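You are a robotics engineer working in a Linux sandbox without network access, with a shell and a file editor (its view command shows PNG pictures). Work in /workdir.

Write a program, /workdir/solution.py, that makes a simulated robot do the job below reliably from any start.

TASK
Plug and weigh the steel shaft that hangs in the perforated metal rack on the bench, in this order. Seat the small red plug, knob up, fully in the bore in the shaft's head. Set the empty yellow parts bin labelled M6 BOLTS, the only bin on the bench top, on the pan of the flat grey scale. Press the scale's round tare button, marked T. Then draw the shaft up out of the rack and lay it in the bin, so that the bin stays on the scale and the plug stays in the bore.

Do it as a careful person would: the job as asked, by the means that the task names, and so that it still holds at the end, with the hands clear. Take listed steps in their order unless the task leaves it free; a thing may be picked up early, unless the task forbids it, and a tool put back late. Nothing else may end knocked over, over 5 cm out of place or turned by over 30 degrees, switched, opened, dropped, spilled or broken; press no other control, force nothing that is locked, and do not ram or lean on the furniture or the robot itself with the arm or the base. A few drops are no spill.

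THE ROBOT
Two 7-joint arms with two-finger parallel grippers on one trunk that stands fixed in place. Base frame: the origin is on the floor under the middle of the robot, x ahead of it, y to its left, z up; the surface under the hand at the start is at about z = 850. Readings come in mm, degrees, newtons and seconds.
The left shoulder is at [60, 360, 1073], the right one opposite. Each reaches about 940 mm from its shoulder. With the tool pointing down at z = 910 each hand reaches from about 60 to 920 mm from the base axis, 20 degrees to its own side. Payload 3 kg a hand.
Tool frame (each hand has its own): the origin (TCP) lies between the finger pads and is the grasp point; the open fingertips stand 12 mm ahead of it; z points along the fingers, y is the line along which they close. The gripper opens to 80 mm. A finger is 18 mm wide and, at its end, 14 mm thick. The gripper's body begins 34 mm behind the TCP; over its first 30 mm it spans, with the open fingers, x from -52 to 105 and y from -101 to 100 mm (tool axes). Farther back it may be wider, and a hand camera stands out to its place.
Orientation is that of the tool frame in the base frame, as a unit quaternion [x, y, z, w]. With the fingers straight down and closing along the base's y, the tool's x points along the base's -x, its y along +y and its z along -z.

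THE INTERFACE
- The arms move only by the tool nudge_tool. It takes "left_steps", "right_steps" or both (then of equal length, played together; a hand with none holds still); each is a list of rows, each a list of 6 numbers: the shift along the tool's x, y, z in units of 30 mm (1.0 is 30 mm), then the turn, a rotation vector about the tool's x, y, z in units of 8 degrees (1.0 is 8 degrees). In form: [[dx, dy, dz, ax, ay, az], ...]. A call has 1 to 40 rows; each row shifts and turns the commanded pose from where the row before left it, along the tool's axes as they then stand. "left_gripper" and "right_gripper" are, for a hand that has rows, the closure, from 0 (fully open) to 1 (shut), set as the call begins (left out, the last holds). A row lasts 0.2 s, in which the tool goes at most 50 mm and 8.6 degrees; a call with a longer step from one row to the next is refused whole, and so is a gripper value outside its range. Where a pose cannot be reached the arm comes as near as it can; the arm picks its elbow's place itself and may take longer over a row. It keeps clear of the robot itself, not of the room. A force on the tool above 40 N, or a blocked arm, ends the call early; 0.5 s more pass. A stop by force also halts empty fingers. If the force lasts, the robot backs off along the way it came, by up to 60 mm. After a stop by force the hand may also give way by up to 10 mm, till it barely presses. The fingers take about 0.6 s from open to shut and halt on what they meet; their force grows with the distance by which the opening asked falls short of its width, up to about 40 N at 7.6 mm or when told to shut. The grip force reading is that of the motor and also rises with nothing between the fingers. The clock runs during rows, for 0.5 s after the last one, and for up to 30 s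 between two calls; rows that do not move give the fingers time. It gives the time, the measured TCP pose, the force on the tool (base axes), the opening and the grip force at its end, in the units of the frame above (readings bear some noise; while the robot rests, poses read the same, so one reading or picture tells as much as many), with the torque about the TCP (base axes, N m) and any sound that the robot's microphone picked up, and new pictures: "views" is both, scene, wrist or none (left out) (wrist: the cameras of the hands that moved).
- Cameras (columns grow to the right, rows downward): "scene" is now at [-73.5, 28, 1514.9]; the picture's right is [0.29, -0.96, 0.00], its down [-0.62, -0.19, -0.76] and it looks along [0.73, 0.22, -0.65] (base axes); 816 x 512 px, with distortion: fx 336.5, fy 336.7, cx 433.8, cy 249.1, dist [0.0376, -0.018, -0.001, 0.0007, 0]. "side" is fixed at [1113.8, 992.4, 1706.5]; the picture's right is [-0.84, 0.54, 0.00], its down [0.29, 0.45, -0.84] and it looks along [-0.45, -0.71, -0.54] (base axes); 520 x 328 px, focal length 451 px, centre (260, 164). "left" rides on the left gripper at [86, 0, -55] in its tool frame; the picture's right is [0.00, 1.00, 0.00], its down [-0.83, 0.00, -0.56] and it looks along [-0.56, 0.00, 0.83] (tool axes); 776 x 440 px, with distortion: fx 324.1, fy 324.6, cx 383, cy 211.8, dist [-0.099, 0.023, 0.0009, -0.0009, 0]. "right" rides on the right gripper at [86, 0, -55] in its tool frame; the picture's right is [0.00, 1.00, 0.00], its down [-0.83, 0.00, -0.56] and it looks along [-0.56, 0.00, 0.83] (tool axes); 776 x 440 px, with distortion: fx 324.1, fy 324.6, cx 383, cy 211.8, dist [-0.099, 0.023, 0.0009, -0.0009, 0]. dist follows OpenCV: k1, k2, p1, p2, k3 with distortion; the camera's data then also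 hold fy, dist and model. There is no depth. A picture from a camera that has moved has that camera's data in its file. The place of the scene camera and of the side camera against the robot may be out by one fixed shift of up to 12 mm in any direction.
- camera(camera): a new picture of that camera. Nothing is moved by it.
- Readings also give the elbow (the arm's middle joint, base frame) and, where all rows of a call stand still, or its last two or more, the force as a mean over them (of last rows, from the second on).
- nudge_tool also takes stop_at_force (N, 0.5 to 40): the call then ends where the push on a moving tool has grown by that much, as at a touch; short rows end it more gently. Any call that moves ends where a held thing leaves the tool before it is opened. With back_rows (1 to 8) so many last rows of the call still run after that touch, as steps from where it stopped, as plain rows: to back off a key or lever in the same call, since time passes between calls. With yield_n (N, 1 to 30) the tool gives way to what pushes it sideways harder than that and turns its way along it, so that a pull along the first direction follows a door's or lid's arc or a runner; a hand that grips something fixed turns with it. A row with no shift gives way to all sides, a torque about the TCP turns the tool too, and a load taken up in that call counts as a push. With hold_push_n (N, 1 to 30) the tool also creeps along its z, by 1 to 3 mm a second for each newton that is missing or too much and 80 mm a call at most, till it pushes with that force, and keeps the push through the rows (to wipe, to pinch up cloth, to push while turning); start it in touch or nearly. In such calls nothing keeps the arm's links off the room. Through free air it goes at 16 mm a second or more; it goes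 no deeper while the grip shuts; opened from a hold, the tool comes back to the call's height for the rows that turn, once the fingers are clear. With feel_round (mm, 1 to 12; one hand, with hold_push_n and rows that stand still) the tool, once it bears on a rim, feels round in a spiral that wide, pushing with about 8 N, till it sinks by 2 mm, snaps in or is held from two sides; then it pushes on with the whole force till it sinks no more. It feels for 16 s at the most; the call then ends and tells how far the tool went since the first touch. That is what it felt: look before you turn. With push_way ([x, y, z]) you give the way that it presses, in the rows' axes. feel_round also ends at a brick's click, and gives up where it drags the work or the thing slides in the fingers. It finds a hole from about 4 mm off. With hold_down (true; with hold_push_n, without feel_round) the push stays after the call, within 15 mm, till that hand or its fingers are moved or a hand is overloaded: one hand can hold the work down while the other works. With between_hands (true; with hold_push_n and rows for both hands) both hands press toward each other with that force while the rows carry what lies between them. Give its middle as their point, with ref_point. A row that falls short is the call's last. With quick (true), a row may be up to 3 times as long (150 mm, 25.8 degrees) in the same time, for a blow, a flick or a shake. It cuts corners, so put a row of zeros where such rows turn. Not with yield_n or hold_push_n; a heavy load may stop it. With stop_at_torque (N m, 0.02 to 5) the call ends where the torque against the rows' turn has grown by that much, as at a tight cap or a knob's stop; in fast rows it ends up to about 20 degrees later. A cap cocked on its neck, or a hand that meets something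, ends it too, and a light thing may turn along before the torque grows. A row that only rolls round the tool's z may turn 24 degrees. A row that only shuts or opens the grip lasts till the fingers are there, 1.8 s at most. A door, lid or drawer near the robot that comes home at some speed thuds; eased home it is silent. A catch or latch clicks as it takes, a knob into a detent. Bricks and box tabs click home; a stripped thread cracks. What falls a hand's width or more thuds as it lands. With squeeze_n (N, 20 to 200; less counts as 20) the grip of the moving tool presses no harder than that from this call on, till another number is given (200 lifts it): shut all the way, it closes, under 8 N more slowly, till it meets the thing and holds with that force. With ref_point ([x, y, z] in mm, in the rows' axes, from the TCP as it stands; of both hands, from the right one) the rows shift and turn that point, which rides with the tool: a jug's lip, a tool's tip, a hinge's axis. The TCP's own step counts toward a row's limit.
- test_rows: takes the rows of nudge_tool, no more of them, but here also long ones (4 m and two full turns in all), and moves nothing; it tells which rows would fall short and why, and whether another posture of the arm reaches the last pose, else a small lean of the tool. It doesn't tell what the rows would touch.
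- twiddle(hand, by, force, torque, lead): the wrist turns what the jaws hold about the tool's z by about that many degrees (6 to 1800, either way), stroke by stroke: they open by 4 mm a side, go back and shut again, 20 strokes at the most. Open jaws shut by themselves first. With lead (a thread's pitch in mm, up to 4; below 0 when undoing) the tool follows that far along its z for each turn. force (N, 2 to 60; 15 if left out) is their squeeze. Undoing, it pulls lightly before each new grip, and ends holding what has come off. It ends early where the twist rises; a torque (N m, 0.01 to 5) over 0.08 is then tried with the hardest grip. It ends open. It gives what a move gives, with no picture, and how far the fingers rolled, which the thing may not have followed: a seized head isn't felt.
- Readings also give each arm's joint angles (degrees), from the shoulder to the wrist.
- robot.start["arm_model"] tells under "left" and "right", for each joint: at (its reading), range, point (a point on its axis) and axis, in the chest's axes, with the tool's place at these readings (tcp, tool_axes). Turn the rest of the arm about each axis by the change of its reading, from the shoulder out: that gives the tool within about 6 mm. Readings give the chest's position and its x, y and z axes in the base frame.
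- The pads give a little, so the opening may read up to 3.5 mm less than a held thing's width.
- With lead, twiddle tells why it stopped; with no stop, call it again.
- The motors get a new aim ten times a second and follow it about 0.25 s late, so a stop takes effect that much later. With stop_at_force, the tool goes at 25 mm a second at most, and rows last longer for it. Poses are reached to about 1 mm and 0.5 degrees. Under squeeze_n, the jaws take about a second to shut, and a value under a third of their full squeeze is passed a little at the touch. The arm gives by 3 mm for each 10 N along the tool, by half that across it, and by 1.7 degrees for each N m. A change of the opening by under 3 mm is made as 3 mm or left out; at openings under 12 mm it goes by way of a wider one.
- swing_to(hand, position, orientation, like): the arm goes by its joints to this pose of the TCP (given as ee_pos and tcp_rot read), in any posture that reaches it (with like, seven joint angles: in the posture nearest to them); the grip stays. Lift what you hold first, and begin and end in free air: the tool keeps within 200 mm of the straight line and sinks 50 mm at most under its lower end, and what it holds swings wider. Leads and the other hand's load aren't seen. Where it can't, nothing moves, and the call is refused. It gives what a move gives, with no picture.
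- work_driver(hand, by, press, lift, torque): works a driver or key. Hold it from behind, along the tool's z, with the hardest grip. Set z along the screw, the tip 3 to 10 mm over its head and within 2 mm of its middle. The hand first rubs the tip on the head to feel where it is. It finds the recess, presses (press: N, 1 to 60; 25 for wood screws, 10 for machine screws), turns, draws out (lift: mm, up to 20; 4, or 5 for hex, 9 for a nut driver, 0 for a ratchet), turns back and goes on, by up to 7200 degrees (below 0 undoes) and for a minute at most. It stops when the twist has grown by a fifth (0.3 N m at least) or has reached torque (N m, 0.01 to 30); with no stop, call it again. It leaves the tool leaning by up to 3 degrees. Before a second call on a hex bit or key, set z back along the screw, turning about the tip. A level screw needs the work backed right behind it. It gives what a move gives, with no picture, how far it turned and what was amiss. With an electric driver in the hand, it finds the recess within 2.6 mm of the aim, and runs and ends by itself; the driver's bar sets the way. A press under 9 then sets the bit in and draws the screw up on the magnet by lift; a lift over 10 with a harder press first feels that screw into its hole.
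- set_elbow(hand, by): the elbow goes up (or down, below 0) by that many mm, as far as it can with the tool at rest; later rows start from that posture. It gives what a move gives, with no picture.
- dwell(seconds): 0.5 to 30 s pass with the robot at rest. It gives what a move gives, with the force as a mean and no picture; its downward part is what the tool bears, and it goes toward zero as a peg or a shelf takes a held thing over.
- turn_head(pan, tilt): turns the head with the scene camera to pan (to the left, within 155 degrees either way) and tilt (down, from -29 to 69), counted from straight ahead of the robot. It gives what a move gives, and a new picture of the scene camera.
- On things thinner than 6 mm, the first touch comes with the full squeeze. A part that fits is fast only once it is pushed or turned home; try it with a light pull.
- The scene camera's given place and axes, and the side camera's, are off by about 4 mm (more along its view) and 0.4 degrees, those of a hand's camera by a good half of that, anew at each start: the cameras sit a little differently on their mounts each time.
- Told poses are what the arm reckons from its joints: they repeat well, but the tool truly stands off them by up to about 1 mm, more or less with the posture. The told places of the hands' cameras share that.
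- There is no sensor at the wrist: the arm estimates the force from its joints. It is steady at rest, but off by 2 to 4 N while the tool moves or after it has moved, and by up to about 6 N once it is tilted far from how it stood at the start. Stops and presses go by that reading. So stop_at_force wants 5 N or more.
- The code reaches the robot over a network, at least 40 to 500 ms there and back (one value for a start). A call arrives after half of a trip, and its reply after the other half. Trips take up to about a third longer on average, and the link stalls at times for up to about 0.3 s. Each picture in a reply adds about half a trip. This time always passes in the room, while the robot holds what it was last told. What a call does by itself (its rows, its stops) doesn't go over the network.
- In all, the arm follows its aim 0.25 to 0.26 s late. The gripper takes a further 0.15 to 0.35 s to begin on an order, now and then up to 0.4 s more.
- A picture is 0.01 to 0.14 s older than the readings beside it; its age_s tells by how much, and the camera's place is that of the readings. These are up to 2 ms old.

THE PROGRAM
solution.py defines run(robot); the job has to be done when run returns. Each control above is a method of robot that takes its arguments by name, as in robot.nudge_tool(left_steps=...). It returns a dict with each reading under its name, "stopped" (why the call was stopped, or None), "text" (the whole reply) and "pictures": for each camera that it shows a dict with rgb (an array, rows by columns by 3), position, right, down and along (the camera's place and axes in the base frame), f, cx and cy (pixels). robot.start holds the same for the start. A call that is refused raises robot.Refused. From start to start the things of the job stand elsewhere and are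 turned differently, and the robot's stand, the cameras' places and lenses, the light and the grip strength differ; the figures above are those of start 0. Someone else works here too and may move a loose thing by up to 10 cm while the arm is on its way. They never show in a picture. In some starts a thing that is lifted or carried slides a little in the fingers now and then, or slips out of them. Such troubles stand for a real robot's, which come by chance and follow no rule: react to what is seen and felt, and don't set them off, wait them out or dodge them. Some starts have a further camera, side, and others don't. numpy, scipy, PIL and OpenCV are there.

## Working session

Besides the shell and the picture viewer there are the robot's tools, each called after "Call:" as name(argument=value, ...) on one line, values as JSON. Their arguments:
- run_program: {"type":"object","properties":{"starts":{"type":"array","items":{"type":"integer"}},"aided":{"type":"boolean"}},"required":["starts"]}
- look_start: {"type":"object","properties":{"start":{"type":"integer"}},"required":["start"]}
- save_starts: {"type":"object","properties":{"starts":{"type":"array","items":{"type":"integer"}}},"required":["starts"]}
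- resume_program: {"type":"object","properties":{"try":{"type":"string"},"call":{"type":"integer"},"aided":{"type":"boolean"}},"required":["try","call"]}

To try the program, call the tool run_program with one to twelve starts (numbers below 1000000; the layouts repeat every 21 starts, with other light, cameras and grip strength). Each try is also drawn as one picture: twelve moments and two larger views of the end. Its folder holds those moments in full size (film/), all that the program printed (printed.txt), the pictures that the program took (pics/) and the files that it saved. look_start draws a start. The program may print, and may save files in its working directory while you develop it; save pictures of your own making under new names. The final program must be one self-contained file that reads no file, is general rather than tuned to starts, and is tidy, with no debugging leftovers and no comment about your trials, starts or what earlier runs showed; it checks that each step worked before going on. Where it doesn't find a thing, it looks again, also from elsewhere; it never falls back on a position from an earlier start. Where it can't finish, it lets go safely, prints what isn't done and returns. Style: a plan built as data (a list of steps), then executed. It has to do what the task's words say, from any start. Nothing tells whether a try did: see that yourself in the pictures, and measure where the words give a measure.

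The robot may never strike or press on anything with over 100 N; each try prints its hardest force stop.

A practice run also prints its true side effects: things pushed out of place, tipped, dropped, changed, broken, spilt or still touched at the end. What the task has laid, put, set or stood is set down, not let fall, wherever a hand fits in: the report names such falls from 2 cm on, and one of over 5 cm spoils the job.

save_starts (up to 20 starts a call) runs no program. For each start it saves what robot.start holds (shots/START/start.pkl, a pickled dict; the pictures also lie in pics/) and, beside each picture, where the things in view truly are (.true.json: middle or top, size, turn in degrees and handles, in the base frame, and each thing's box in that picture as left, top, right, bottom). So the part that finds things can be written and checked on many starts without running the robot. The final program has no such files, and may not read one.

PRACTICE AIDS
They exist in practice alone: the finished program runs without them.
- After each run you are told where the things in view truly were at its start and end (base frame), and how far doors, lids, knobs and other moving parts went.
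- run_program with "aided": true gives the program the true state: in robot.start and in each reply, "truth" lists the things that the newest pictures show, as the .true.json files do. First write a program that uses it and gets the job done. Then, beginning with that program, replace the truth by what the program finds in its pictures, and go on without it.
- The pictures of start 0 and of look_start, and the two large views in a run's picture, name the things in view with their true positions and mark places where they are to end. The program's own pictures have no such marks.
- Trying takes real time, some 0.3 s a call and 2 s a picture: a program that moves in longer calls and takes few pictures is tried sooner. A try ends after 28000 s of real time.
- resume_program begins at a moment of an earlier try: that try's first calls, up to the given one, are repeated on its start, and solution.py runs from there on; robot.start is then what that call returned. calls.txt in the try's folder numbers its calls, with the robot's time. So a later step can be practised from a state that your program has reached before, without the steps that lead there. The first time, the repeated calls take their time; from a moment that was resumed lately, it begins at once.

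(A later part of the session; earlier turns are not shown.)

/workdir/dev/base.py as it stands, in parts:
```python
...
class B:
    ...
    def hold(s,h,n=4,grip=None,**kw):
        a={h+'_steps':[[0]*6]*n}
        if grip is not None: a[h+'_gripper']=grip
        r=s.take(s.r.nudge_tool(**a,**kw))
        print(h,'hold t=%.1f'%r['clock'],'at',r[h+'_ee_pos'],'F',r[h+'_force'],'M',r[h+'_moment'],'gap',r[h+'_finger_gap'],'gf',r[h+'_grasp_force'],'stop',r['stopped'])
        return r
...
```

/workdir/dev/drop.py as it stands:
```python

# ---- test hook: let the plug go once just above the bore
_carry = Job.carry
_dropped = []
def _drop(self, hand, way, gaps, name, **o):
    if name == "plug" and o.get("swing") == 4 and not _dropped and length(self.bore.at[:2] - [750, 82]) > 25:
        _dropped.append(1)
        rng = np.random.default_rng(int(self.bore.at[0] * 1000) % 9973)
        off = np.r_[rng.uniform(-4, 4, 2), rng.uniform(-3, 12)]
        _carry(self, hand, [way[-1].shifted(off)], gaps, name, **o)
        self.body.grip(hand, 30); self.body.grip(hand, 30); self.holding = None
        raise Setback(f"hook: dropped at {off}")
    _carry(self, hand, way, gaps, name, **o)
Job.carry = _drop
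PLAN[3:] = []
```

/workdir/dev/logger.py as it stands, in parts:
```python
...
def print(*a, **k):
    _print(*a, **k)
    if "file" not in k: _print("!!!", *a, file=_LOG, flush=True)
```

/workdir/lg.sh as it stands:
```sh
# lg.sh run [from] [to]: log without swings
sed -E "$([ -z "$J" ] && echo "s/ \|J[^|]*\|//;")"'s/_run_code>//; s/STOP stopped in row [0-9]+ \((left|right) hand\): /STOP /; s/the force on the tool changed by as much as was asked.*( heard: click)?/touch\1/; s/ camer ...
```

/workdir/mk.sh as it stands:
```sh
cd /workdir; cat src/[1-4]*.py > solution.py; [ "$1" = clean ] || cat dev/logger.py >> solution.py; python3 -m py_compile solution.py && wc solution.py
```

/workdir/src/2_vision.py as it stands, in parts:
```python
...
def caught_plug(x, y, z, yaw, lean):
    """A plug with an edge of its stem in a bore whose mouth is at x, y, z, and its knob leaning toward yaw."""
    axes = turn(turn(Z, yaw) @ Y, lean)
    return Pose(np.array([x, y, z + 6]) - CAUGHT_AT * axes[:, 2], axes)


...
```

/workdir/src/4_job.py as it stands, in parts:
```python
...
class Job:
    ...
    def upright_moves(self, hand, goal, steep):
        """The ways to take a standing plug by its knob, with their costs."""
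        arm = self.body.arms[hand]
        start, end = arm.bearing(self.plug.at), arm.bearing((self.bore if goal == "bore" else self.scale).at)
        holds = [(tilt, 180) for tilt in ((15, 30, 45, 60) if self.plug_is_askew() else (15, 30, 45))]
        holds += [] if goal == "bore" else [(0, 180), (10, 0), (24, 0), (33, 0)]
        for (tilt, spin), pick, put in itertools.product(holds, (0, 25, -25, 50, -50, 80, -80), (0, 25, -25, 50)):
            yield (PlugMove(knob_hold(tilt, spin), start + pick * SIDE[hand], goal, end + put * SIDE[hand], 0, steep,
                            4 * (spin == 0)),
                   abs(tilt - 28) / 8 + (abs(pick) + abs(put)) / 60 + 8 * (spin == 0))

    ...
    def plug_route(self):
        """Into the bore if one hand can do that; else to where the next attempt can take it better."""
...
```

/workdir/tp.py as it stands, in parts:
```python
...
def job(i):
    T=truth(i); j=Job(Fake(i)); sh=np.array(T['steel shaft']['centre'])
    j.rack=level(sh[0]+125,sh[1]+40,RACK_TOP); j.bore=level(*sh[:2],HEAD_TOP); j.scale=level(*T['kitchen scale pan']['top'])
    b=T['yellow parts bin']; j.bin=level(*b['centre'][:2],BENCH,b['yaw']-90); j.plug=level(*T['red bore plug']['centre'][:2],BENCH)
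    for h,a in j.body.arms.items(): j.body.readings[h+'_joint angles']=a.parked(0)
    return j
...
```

```bash
cd /workdir && cat > /tmp/ta.py <<'E'
import sys; sys.path.insert(0,'/workdir')
from tp import *
seen=set()
for i in range(21):
    j=job(i); key=tuple(j.bore.at[:2].round())
    if key in seen: continue
    seen.add(key); out=[]
    for h in range(-180,180,30):
        j.plug=caught_plug(*j.bore.at,h,37); r=j.plug_route()
        out.append('--' if r is None else '%s%s%d/%d'%(r.hand[0],r.choice.goal[0],180-r.choice.hold.lean,r.score))
    print(i,key,' '.join(out),flush=True)
E
python3 /tmp/ta.py; sed -i 's/((15, 30, 45, 60) if self.plug_is_askew()/((15, 30, 45, 60, 75) if self.plug_is_askew()/' src/4_job.py; echo; python3 /tmp/ta.py
```

```text
0 (np.float64(800.0), np.float64(182.0)) lb30/19 lb30/19 lb30/19 lb30/18 lb45/16 lb60/14 lb60/14 lb45/16 lb30/18 lb30/18 lb30/18 lb30/19
1 (np.float64(550.0), np.float64(-368.0)) rb30/18 rb30/17 rb30/18 rb30/18 rb30/18 rb30/18 rb30/18 rb30/18 rb30/19 rb30/19 rb30/19 rb30/18
2 (np.float64(650.0), np.float64(232.0)) rb30/19 lb30/19 lb30/19 lb30/19 lb30/18 lb30/18 lb30/18 lb30/18 lb30/18 lb30/18 lb30/18 lb30/19
3 (np.float64(700.0), np.float64(282.0)) lb30/18 lb30/18 lb30/19 lb30/18 lb30/18 lb30/18 lb30/18 lb30/18 lb30/18 lb30/18 lb30/18 lb30/19
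4 (np.float64(900.0), np.float64(182.0)) lb45/17 lb45/17 lb45/17 lb45/17 lb60/13 -- -- lb60/2 lb60/15 lb45/17 lb45/17 lb45/17
5 (np.float64(600.0), np.float64(82.0)) rb30/19 lb30/19 rb30/19 lb30/19 lb30/18 lb30/18 rb30/18 lb30/18 lb30/18 rb30/18 lb30/19 rb30/19
8 (np.float64(800.0), np.float64(282.0)) lb30/19 lb30/19 lb30/19 lb30/19 lb30/18 lb45/16 lb45/16 lb45/16 lb30/18 lb30/18 lb30/18 lb30/19
9 (np.float64(550.0), np.float64(232.0)) rb30/19 rb30/19 lb30/19 lb30/19 lb30/19 lb30/18 lb30/18 lb30/18 lb30/18 lb30/18 lb30/18 lb30/19
10 (np.float64(750.0), np.float64(232.0)) lb30/18 lb30/19 lb30/19 lb30/19 lb30/18 lb45/16 lb45/16 lb30/18 lb30/18 lb30/18 lb30/18 lb30/19
11 (np.float64(750.0), np.float64(-168.0)) rb30/18 rb30/19 rb30/18 rb30/18 rb30/18 rb30/18 rb45/16 rb45/16 rb30/18 rb30/19 rb30/19 rb30/19
12 (np.float64(750.0), np.float64(332.0)) lb30/19 lb30/18 lb30/19 lb30/19 lb30/18 lb30/18 lb45/16 lb30/18 lb30/18 lb30/18 lb30/18 lb30/19
13 (np.float64(750.0), np.float64(-68.0)) lb30/19 lb30/19 rb30/19 rb30/18 rb30/18 rb30/17 rb45/16 lb45/16 lb30/18 rb30/18 rb30/19 rb30/19
14 (np.float64(750.0), np.float64(82.0)) rb30/19 lb30/19 lb30/19 lb30/18 rb30/18 lb45/16 lb45/16 lb30/17 lb30/18 lb30/18 lb30/19 lb30/19
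17 (np.float64(550.0), np.float64(32.0)) rb30/19 lb30/19 rb30/19 lb30/19 lb30/18 lb30/18 lb30/18 rb30/18 rb30/18 rb30/18 lb30/19 rb30/19
18 (np.float64(600.0), np.float64(282.0)) rb30/19 rb30/19 lb30/19 lb30/19 lb30/19 lb30/18 lb30/18 lb30/18 lb30/18 lb30/18 lb30/18 lb30/19
20 (np.float64(800.0), np.float64(82.0)) lb30/19 lb30/19 lb30/19 lb30/18 rb45/16 lb60/14 lb60/14 lb45/15 lb30/18 lb30/18 lb30/18 lb30/19

0 (np.float64(800.0), np.float64(182.0)) lb30/19 lb30/19 lb30/19 lb30/18 lb45/16 lb60/14 lb60/14 lb45/16 lb30/18 lb30/18 lb30/18 lb30/19
1 (np.float64(550.0), np.float64(-368.0)) rb30/18 rb30/17 rb30/18 rb30/18 rb30/18 rb30/18 rb30/18 rb30/18 rb30/19 rb30/19 rb30/19 rb30/18
2 (np.float64(650.0), np.float64(232.0)) rb30/19 lb30/19 lb30/19 lb30/19 lb30/18 lb30/18 lb30/18 lb30/18 lb30/18 lb30/18 lb30/18 lb30/19
3 (np.float64(700.0), np.float64(282.0)) lb30/18 lb30/18 lb30/19 lb30/18 lb30/18 lb30/18 lb30/18 lb30/18 lb30/18 lb30/18 lb30/18 lb30/19
4 (np.float64(900.0), np.float64(182.0)) lb45/17 lb45/17 lb45/17 lb45/17 lb60/13 lb74/12 lb74/12 lb74/12 lb60/15 lb45/17 lb45/17 lb45/17
5 (np.float64(600.0), np.float64(82.0)) rb30/19 lb30/19 rb30/19 lb30/19 lb30/18 lb30/18 rb30/18 lb30/18 lb30/18 rb30/18 lb30/19 rb30/19
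8 (np.float64(800.0), np.float64(282.0)) lb30/19 lb30/19 lb30/19 lb30/19 lb30/18 lb45/16 lb45/16 lb45/16 lb30/18 lb30/18 lb30/18 lb30/19
9 (np.float64(550.0), np.float64(232.0)) rb30/19 rb30/19 lb30/19 lb30/19 lb30/19 lb30/18 lb30/18 lb30/18 lb30/18 lb30/18 lb30/18 lb30/19
10 (np.float64(750.0), np.float64(232.0)) lb30/18 lb30/19 lb30/19 lb30/19 lb30/18 lb45/16 lb45/16 lb30/18 lb30/18 lb30/18 lb30/18 lb30/19
11 (np.float64(750.0), np.float64(-168.0)) rb30/18 rb30/19 rb30/18 rb30/18 rb30/18 rb30/18 rb45/16 rb45/16 rb30/18 rb30/19 rb30/19 rb30/19
12 (np.float64(750.0), np.float64(332.0)) lb30/19 lb30/18 lb30/19 lb30/19 lb30/18 lb30/18 lb45/16 lb30/18 lb30/18 lb30/18 lb30/18 lb30/19
13 (np.float64(750.0), np.float64(-68.0)) lb30/19 lb30/19 rb30/19 rb30/18 rb30/18 rb30/17 rb45/16 lb45/16 lb30/18 rb30/18 rb30/19 rb30/19
14 (np.float64(750.0), np.float64(82.0)) rb30/19 lb30/19 lb30/19 lb30/18 rb30/18 lb45/16 lb45/16 lb30/17 lb30/18 lb30/18 lb30/19 lb30/19
17 (np.float64(550.0), np.float64(32.0)) rb30/19 lb30/19 rb30/19 lb30/19 lb30/18 lb30/18 lb30/18 rb30/18 rb30/18 rb30/18 lb30/19 rb30/19
18 (np.float64(600.0), np.float64(282.0)) rb30/19 rb30/19 lb30/19 lb30/19 lb30/19 lb30/18 lb30/18 lb30/18 lb30/18 lb30/18 lb30/18 lb30/19
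20 (np.float64(800.0), np.float64(82.0)) lb30/19 lb30/19 lb30/19 lb30/18 rb45/16 lb60/14 lb60/14 lb45/15 lb30/18 lb30/18 lb30/18 lb30/19
```

```bash
cd /workdir && awk 'length>120' src/*.py; sh mk.sh && sed 's/off = np.r_\[rng.uniform(-4, 4, 2), rng.uniform(-3, 12)\]/off = np.r_[rng.uniform(-3.4, -2.2), rng.uniform(-2, 0.5), rng.uniform(-1, 2)]/' dev/drop.py >> solution.py && python3 -m py_compile solution.py && tail -12 solution.py
```

```text
 1721 10504 86894 solution.py
_dropped = []
def _drop(self, hand, way, gaps, name, **o):
    if name == "plug" and o.get("swing") == 4 and not _dropped and length(self.bore.at[:2] - [750, 82]) > 25:
        _dropped.append(1)
        rng = np.random.default_rng(int(self.bore.at[0] * 1000) % 9973)
        off = np.r_[rng.uniform(-3.4, -2.2), rng.uniform(-2, 0.5), rng.uniform(-1, 2)]
        _carry(self, hand, [way[-1].shifted(off)], gaps, name, **o)
        self.body.grip(hand, 30); self.body.grip(hand, 30); self.holding = None
        raise Setback(f"hook: dropped at {off}")
    _carry(self, hand, way, gaps, name, **o)
Job.carry = _drop
PLAN[3:] = []
```

Call:
run_program(starts=[25,4,7,28,46,49])

```text
start 25: the program ran to its end; ended at 174 s after 91 calls; force stops 0; side effects: none; picture: runs/059_start25/film.png
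truly, at the start (base frame, mm): red bore plug middle [766.0, -382.0, 867.0], turned -24.0 degrees; shaft bore at A4 top [900.0, 182.0, 999.0], turned -90.0 degrees; yellow parts bin middle [663.0, 310.0, 893.0], turned 5.0 degrees; kitchen scale pan top [723.0, -30.0, 868.0], turned -90.0 degrees; kitchen scale tare button middle [619.0, -85.0, 869.0], slid to -0.0 (shut 0.0, open 2.0); steel shaft middle [900.0, 182.0, 948.0], turned -16.0 degrees; kitchen scale middle [705.0, -30.0, 859.0], turned -90.0 degrees
truly, at the end (base frame, mm): red bore plug middle [900.0, 182.0, 1039.0], turned 23.0 degrees; shaft bore at A4 top [900.0, 182.0, 999.0], turned -89.0 degrees; yellow parts bin middle [663.0, 310.0, 893.0], turned 5.0 degrees; kitchen scale pan top [723.0, -30.0, 868.0], turned -90.0 degrees; kitchen scale tare button middle [619.0, -85.0, 869.0], slid to -0.0 (shut 0.0, open 2.0); steel shaft middle [900.0, 182.0, 948.0], turned -15.0 degrees; clamp wedge bolt middle [1070.0, 540.0, 1138.0], slid to 0.0 (shut 0.0, open 72.0); kitchen scale middle [705.0, -30.0, 859.0], turned -90.0 degrees
truly, parts that move: kitchen scale tare button slides from 0 (shut) to 2 (open) mm: -0 at the start, -0 to -0 on the way, -0 at the end; clamp wedge bolt slides from 0 (shut) to 72 (open) mm: 0 at the start, 0 to 0 on the way, 0 at the end; right bench drawer slides from 0 (shut) to 340 (open) mm: 0 at the start, 0 to 0 on the way, 0 at the end
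seat the plug in the shaft's bore: hook: dropped at [-3.1 -0.7  1.4]
Done.

start 4: the program ran to its end; ended at 171 s after 84 calls; force stops 0; side effects: none; picture: runs/059_start4/film.png
truly, at the start (base frame, mm): red bore plug middle [766.0, -382.0, 867.0], turned -24.0 degrees; shaft bore at A4 top [900.0, 182.0, 999.0], turned -90.0 degrees; yellow parts bin middle [663.0, 310.0, 893.0], turned 5.0 degrees; kitchen scale pan top [723.0, -30.0, 868.0], turned -90.0 degrees; kitchen scale tare button middle [619.0, -85.0, 869.0], slid to -0.0 (shut 0.0, open 2.0); steel shaft middle [900.0, 182.0, 948.0], turned -16.0 degrees
truly, at the end (base frame, mm): red bore plug middle [900.0, 182.0, 1039.0], turned 6.0 degrees; shaft bore at A4 top [900.0, 182.0, 999.0], turned -90.0 degrees; yellow parts bin middle [663.0, 310.0, 893.0], turned 5.0 degrees; kitchen scale pan top [723.0, -30.0, 868.0], turned -90.0 degrees; kitchen scale tare button middle [619.0, -85.0, 869.0], slid to -0.0 (shut 0.0, open 2.0); steel shaft middle [900.0, 182.0, 948.0], turned -16.0 degrees; kitchen scale middle [705.0, -30.0, 859.0], turned -90.0 degrees
truly, parts that move: kitchen scale tare button slides from 0 (shut) to 2 (open) mm: -0 at the start, -0 to -0 on the way, -0 at the end; clamp wedge bolt slides from 0 (shut) to 72 (open) mm: 0 at the start, 0 to 0 on the way, 0 at the end; right bench drawer slides from 0 (shut) to 340 (open) mm: 0 at the start, 0 to 0 on the way, 0 at the end
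seat the plug in the shaft's bore: hook: dropped at [-2.3 -1.3  2. ]
Done.

start 7: the program ran to its end; ended at 151 s after 89 calls; force stops 0; side effects: none; picture: runs/059_start7/film.png
truly, at the start (base frame, mm): red bore plug middle [768.0, -379.0, 867.0], turned 122.0 degrees; shaft bore at A4 top [900.0, 182.0, 999.0], turned -90.0 degrees; yellow parts bin middle [716.0, 215.0, 893.0], turned -19.0 degrees; kitchen scale pan top [723.0, -30.0, 868.0], turned -90.0 degrees; kitchen scale tare button middle [619.0, -85.0, 869.0], slid to -0.0 (shut 0.0, open 2.0); steel shaft middle [900.0, 182.0, 948.0], turned -16.0 degrees; kitchen scale middle [705.0, -30.0, 859.0], turned -90.0 degrees
truly, at the end (base frame, mm): red bore plug middle [900.0, 182.0, 1039.0], turned 144.0 degrees; shaft bore at A4 top [900.0, 182.0, 999.0], turned -90.0 degrees; yellow parts bin middle [716.0, 215.0, 893.0], turned -19.0 degrees; kitchen scale pan top [723.0, -30.0, 868.0], turned -90.0 degrees; kitchen scale tare button middle [619.0, -85.0, 869.0], slid to -0.0 (shut 0.0, open 2.0); steel shaft middle [900.0, 182.0, 948.0], turned -16.0 degrees; clamp wedge bolt middle [1070.0, 540.0, 1138.0], slid to 0.0 (shut 0.0, open 72.0); kitchen scale middle [705.0, -30.0, 859.0], turned -90.0 degrees
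truly, parts that move: kitchen scale tare button slides from 0 (shut) to 2 (open) mm: -0 at the start, -0 to -0 on the way, -0 at the end; clamp wedge bolt slides from 0 (shut) to 72 (open) mm: 0 at the start, 0 to 0 on the way, 0 at the end; right bench drawer slides from 0 (shut) to 340 (open) mm: 0 at the start, 0 to 0 on the way, 0 at the end
seat the plug in the shaft's bore: hook: dropped at [-3.1  0.1  1.7]
Done.

start 28: the program ran to its end; ended at 163 s after 91 calls; force stops 0; side effects: none; picture: runs/059_start28/film.png
truly, at the start (base frame, mm): red bore plug middle [768.0, -379.0, 867.0], turned 122.0 degrees; shaft bore at A4 top [900.0, 182.0, 999.0], turned -90.0 degrees; yellow parts bin middle [716.0, 215.0, 893.0], turned -19.0 degrees; kitchen scale pan top [723.0, -30.0, 868.0], turned -90.0 degrees; kitchen scale tare button middle [619.0, -85.0, 869.0], slid to -0.0 (shut 0.0, open 2.0); steel shaft middle [900.0, 182.0, 948.0], turned -16.0 degrees
truly, at the end (base frame, mm): red bore plug middle [900.0, 182.0, 1039.0], turned 127.0 degrees; shaft bore at A4 top [900.0, 182.0, 999.0], turned -90.0 degrees; yellow parts bin middle [716.0, 215.0, 893.0], turned -19.0 degrees; kitchen scale pan top [723.0, -30.0, 868.0], turned -90.0 degrees; kitchen scale tare button middle [619.0, -85.0, 869.0], slid to -0.0 (shut 0.0, open 2.0); steel shaft middle [900.0, 182.0, 948.0], turned -16.0 degrees; kitchen scale middle [705.0, -30.0, 859.0], turned -90.0 degrees
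truly, parts that move: kitchen scale tare button slides from 0 (shut) to 2 (open) mm: -0 at the start, -0 to -0 on the way, -0 at the end; clamp wedge bolt slides from 0 (shut) to 72 (open) mm: 0 at the start, 0 to 0 on the way, 0 at the end; right bench drawer slides from 0 (shut) to 340 (open) mm: 0 at the start, 0 to 0 on the way, 0 at the end
seat the plug in the shaft's bore: hook: dropped at [-2.5 -1.3  1. ]
Done.

start 46: the program ran to its end; ended at 191 s after 97 calls; force stops 0; side effects: none; picture: runs/059_start46/film.png
truly, at the start (base frame, mm): red bore plug middle [766.0, -382.0, 867.0], turned -24.0 degrees; shaft bore at A4 top [900.0, 182.0, 999.0], turned -90.0 degrees; yellow parts bin middle [663.0, 310.0, 893.0], turned 5.0 degrees; kitchen scale pan top [723.0, -30.0, 868.0], turned -90.0 degrees; kitchen scale tare button middle [619.0, -85.0, 869.0], slid to -0.0 (shut 0.0, open 2.0); steel shaft middle [900.0, 182.0, 948.0], turned -16.0 degrees; kitchen scale middle [705.0, -30.0, 859.0], turned -90.0 degrees
truly, at the end (base frame, mm): red bore plug middle [900.0, 182.0, 1039.0], turned 40.0 degrees; shaft bore at A4 top [900.0, 182.0, 999.0], turned -90.0 degrees; yellow parts bin middle [663.0, 310.0, 893.0], turned 5.0 degrees; kitchen scale pan top [723.0, -30.0, 868.0], turned -90.0 degrees; kitchen scale tare button middle [619.0, -85.0, 869.0], slid to -0.0 (shut 0.0, open 2.0); steel shaft middle [900.0, 182.0, 948.0], turned -16.0 degrees; clamp wedge bolt middle [1070.0, 540.0, 1138.0], slid to 0.0 (shut 0.0, open 72.0); kitchen scale middle [705.0, -30.0, 859.0], turned -90.0 degrees
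truly, parts that move: kitchen scale tare button slides from 0 (shut) to 2 (open) mm: -0 at the start, -0 to -0 on the way, -0 at the end; clamp wedge bolt slides from 0 (shut) to 72 (open) mm: 0 at the start, 0 to 0 on the way, 0 at the end; right bench drawer slides from 0 (shut) to 340 (open) mm: 0 at the start, 0 to 0 on the way, 0 at the end
seat the plug in the shaft's bore: hook: dropped at [-2.6 -0.7  0.1]
Done.

start 49: the program ran to its end; ended at 159 s after 95 calls; force stops 0; side effects: none; picture: runs/059_start49/film.png
truly, at the start (base frame, mm): red bore plug middle [768.0, -379.0, 867.0], turned 122.0 degrees; shaft bore at A4 top [900.0, 182.0, 999.0], turned -90.0 degrees; yellow parts bin middle [716.0, 215.0, 893.0], turned -19.0 degrees; kitchen scale pan top [723.0, -30.0, 868.0], turned -90.0 degrees; kitchen scale tare button middle [619.0, -85.0, 869.0], slid to -0.0 (shut 0.0, open 2.0); steel shaft middle [900.0, 182.0, 948.0], turned -16.0 degrees
truly, at the end (base frame, mm): red bore plug middle [900.0, 182.0, 1039.0], turned 149.0 degrees; shaft bore at A4 top [900.0, 182.0, 999.0], turned -90.0 degrees; yellow parts bin middle [716.0, 215.0, 893.0], turned -19.0 degrees; kitchen scale pan top [723.0, -30.0, 868.0], turned -90.0 degrees; kitchen scale tare button middle [619.0, -85.0, 869.0], slid to -0.0 (shut 0.0, open 2.0); steel shaft middle [900.0, 182.0, 948.0], turned -16.0 degrees; clamp wedge bolt middle [1070.0, 540.0, 1138.0], slid to 0.0 (shut 0.0, open 72.0); kitchen scale middle [705.0, -30.0, 859.0], turned -90.0 degrees
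truly, parts that move: kitchen scale tare button slides from 0 (shut) to 2 (open) mm: -0 at the start, -0 to -0 on the way, -0 at the end; clamp wedge bolt slides from 0 (shut) to 72 (open) mm: 0 at the start, 0 to 0 on the way, 0 at the end; right bench drawer slides from 0 (shut) to 340 (open) mm: 0 at the start, 0 to 0 on the way, 0 at the end; leak tester start button slides from 0 (shut) to 4 (open) mm: -0 at the start, -0 to -0 on the way, -0 at the end; leak tester power switch turns from 0 (shut) to 90 (open) degrees: 0 at the start, 0 to 0 on the way, 0 at the end
seat the plug in the shaft's bore: hook: dropped at [-2.6 -0.7  0.9]
Done.
```

```bash
cd /workdir && for s in 25 4 7 28 46 49; do echo == $s; sh lg.sh 059_start$s | sed -n '/hook: dropped/,$p' | grep -E "find_plug_on|refit|choose|grasp>grip|insert_plug>(feel|press)|!!!" | cut -c1-150; done; mkdir -p src_bak8 && cp src/*.py src_bak8/ && sh mk.sh
```

```text
== 25
!!! seat the plug in the shaft's bore: hook: dropped at [-3.1 -0.7  1.4]
      find_plug_on_shaft -> [ 899.2  183.8 1036.6] yaw -5.6 lean 39.2 (0.5s)
      choose(240) -> ('left', 11, 'hold=-180/105@[ 0.   0.  32.8] pick=-12 goal=bore put=13 lean=0 steep=1 slant=0') (0.8s)
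      refit_askew_plug -> [ 898.6  181.8 1036.6] yaw -5.6 lean 39.2 (0.1s)
 79 t=152 take_plug>grasp>grip l [ 917.5  171.9 1062.7] F[ 0.  -1.1 -0.3] g10.8
 84 t=161 seat_plug>insert_plug>feel l [ 902.7  183.5 1072.7] F[-1.5  1.4 -1.1] g10.8 STOP touch
 85 t=163 seat_plug>insert_plug>press_along l [ 901.8  188.1 1072.3] F[ 2.6 -2.8  4.6] g10.8
 86 t=167 seat_plug>insert_plug>press_along l [ 903.   185.3 1059.4] F[ 3.2 -0.2  2. ] g10.8
 87 t=169 seat_plug>insert_plug>feel l [ 902.7  185.5 1057.5] F[ 0.2 -2.9  0.4] g10.8 STOP touch
      find_plug_on_shaft -> [ 904.6  181.6 1021.5] yaw 0.0 (0.4s)
!!! Done.
== 4
!!! seat the plug in the shaft's bore: hook: dropped at [-2.3 -1.3  2. ]
      find_plug_on_shaft -> [ 897.9  178.2 1036.2] yaw 3.5 lean 34.6 (0.6s)
      choose(280) -> ('left', 19, 'hold=-180/135@[ 0.   0.  35.8] pick=13 goal=bore put=-12 lean=0 steep=1 slant=0') (0.8s)
      refit_askew_plug -> [ 898.5  178.7 1036.2] yaw 3.5 lean 34.6 (0.1s)
 72 t=147 take_plug>grasp>grip l [ 905.1  197.7 1065.4] F[ 0.1 -1.8 -0.9] g10.4
 77 t=157 seat_plug>insert_plug>feel l [ 900.1  182.1 1074. ] F[-1.4 -2.1  0.1] g10.4 STOP touch
 78 t=159 seat_plug>insert_plug>press_along l [ 902.4  188.6 1068.9] F[-1.5 -2.3 -0.1] g10.4
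 79 t=163 seat_plug>insert_plug>press_along l [ 900.4  181.1 1058.5] F[-1.6 -2.1  6. ] g10.4
 80 t=165 seat_plug>insert_plug>feel l [ 900.7  181.2 1058.4] F[-1.4 -1.8  1.8] g10.4 STOP touch
      find_plug_on_shaft -> [ 899.8  182.9 1021.5] yaw 0.0 (0.5s)
!!! Done.
== 7
!!! seat the plug in the shaft's bore: hook: dropped at [-3.1  0.1  1.7]
      find_plug_on_shaft -> [ 897.   184.7 1036.7] yaw -7.0 lean 39.4 (0.4s)
      choose(240) -> ('left', 15, 'hold=-180/105@[ 0.   0.  32.8] pick=-12 goal=bore put=13 lean=0 steep=1 slant=0') (0.5s)
      refit_askew_plug -> [ 897.   184.1 1036.7] yaw -7.0 lean 39.4 (0.2s)
 77 t=132 take_plug>grasp>grip l [ 913.   170.8 1061.1] F[-0.3  2.1  1.2] g11.0
 82 t=139 seat_plug>insert_plug>feel l [ 899.7  183.3 1069.9] F[0.7 2.6 2.6] g11.0 STOP touch
 83 t=142 seat_plug>insert_plug>press_along l [ 897.3  189.6 1065.6] F[ 0.8 -0.6  4. ] g11.0
 84 t=145 seat_plug>insert_plug>press_along l [ 899.7  183.9 1056.2] F[1.3 2.2 2.4] g11.0
 85 t=146 seat_plug>insert_plug>feel l [ 899.2  183.8 1054.7] F[0.6 1.7 3.8] g11.0 STOP touch
      find_plug_on_shaft -> [ 903.   181.9 1021.5] yaw 0.0 (0.5s)
!!! Done.
== 28
!!! seat the plug in the shaft's bore: hook: dropped at [-2.5 -1.3  1. ]
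      find_plug_on_shaft -> [ 898.3  178.5 1036.1] yaw 3.3 lean 34.1 (0.4s)
      choose(280) -> ('left', 19, 'hold=-180/135@[ 0.   0.  35.8] pick=13 goal=bore put=-12 lean=0 steep=1 slant=0') (0.7s)
      refit_askew_plug -> [ 897.6  178.9 1036.1] yaw 3.3 lean 34.1 (0.1s)
 79 t=141 take_plug>grasp>grip l [ 903.5  198.7 1066.5] F[-0.4  0.4  3.2] g11.0
 84 t=149 seat_plug>insert_plug>feel l [ 897.9  185.7 1074.3] F[1.  1.1 1.9] g11.0 STOP touch
 85 t=152 seat_plug>insert_plug>press_along l [ 900.2  191.6 1068.6] F[0.8 0.1 1.1] g11.0
 86 t=155 seat_plug>insert_plug>press_along l [ 898.9  183.7 1059.9] F[0.  0.8 4.8] g11.0
 87 t=157 seat_plug>insert_plug>feel l [ 899.   183.  1058.7] F[0.3 0.7 4.6] g11.0 STOP touch
      find_plug_on_shaft -> [ 899.3  182.5 1021.5] yaw 0.0 (0.6s)
!!! Done.
== 46
!!! seat the plug in the shaft's bore: hook: dropped at [-2.6 -0.7  0.1]
      find_plug_on_shaft -> [ 895.8  181.3 1036.7] yaw -3.6 lean 39.5 (0.4s)
      choose(232) -> ('left', 7, 'hold=-180/105@[ 0.   0.  32.8] pick=-12 goal=bore put=13 lean=0 steep=1 slant=0') (0.5s)
      refit_askew_plug -> [ 894.1  181.2 1036.7] yaw -3.6 lean 39.5 (0.2s)
 85 t=168 take_plug>grasp>grip l [ 913.9  175.  1062.2] F[7.7 2.3 1.3] g10.9
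 90 t=177 seat_plug>insert_plug>feel l [ 898.6  183.9 1069.1] F[ 6.4  2.4 -0.8] g10.9 STOP touch
 91 t=180 seat_plug>insert_plug>press_along l [ 897.2  189.3 1064. ] F[ 6.4  1.7 -1.2] g10.9
 92 t=183 seat_plug>insert_plug>press_along l [ 899.2  182.  1054.6] F[6.  2.7 9. ] g10.9
 93 t=185 seat_plug>insert_plug>feel l [ 899.2  182.3 1053.3] F[6.7 3.9 1.8] g10.9 STOP touch
      find_plug_on_shaft -> [ 900.7  179.6 1021.5] yaw 0.0 (0.3s)
!!! Done.
== 49
!!! seat the plug in the shaft's bore: hook: dropped at [-2.6 -0.7  0.9]
      find_plug_on_shaft -> [ 897.1  184.7 1036.2] yaw 2.1 lean 35.1 (0.4s)
      choose(280) -> ('left', 14, 'hold=-180/105@[ 0.   0.  32.8] pick=-12 goal=bore put=38 lean=0 steep=1 slant=0') (0.7s)
      refit_askew_plug -> [ 897.1  183.3 1036.2] yaw 2.1 lean 35.1 (0.2s)
 83 t=139 take_plug>grasp>grip l [ 915.2  187.3 1063.2] F[ 2.2 -2.4  4.1] g10.8
 88 t=148 seat_plug>insert_plug>feel l [ 899.5  184.5 1070.4] F[4.2 0.4 4.1] g10.4 STOP touch
 89 t=150 seat_plug>insert_plug>press_along l [ 895.9  189.9 1066.4] F[3.6 1.4 1.6] g10.4
 90 t=153 seat_plug>insert_plug>press_along l [ 900.   184.2 1055.8] F[2.8 0.2 5.3] g10.4
 91 t=155 seat_plug>insert_plug>feel l [ 901.   184.  1055.3] F[ 3.  -0.5  3.2] g10.4 STOP touch
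      find_plug_on_shaft -> [ 900.6  184.7 1021.5] yaw 0.0 (0.2s)
!!! Done.
 1721 10504 86894 solution.py
```

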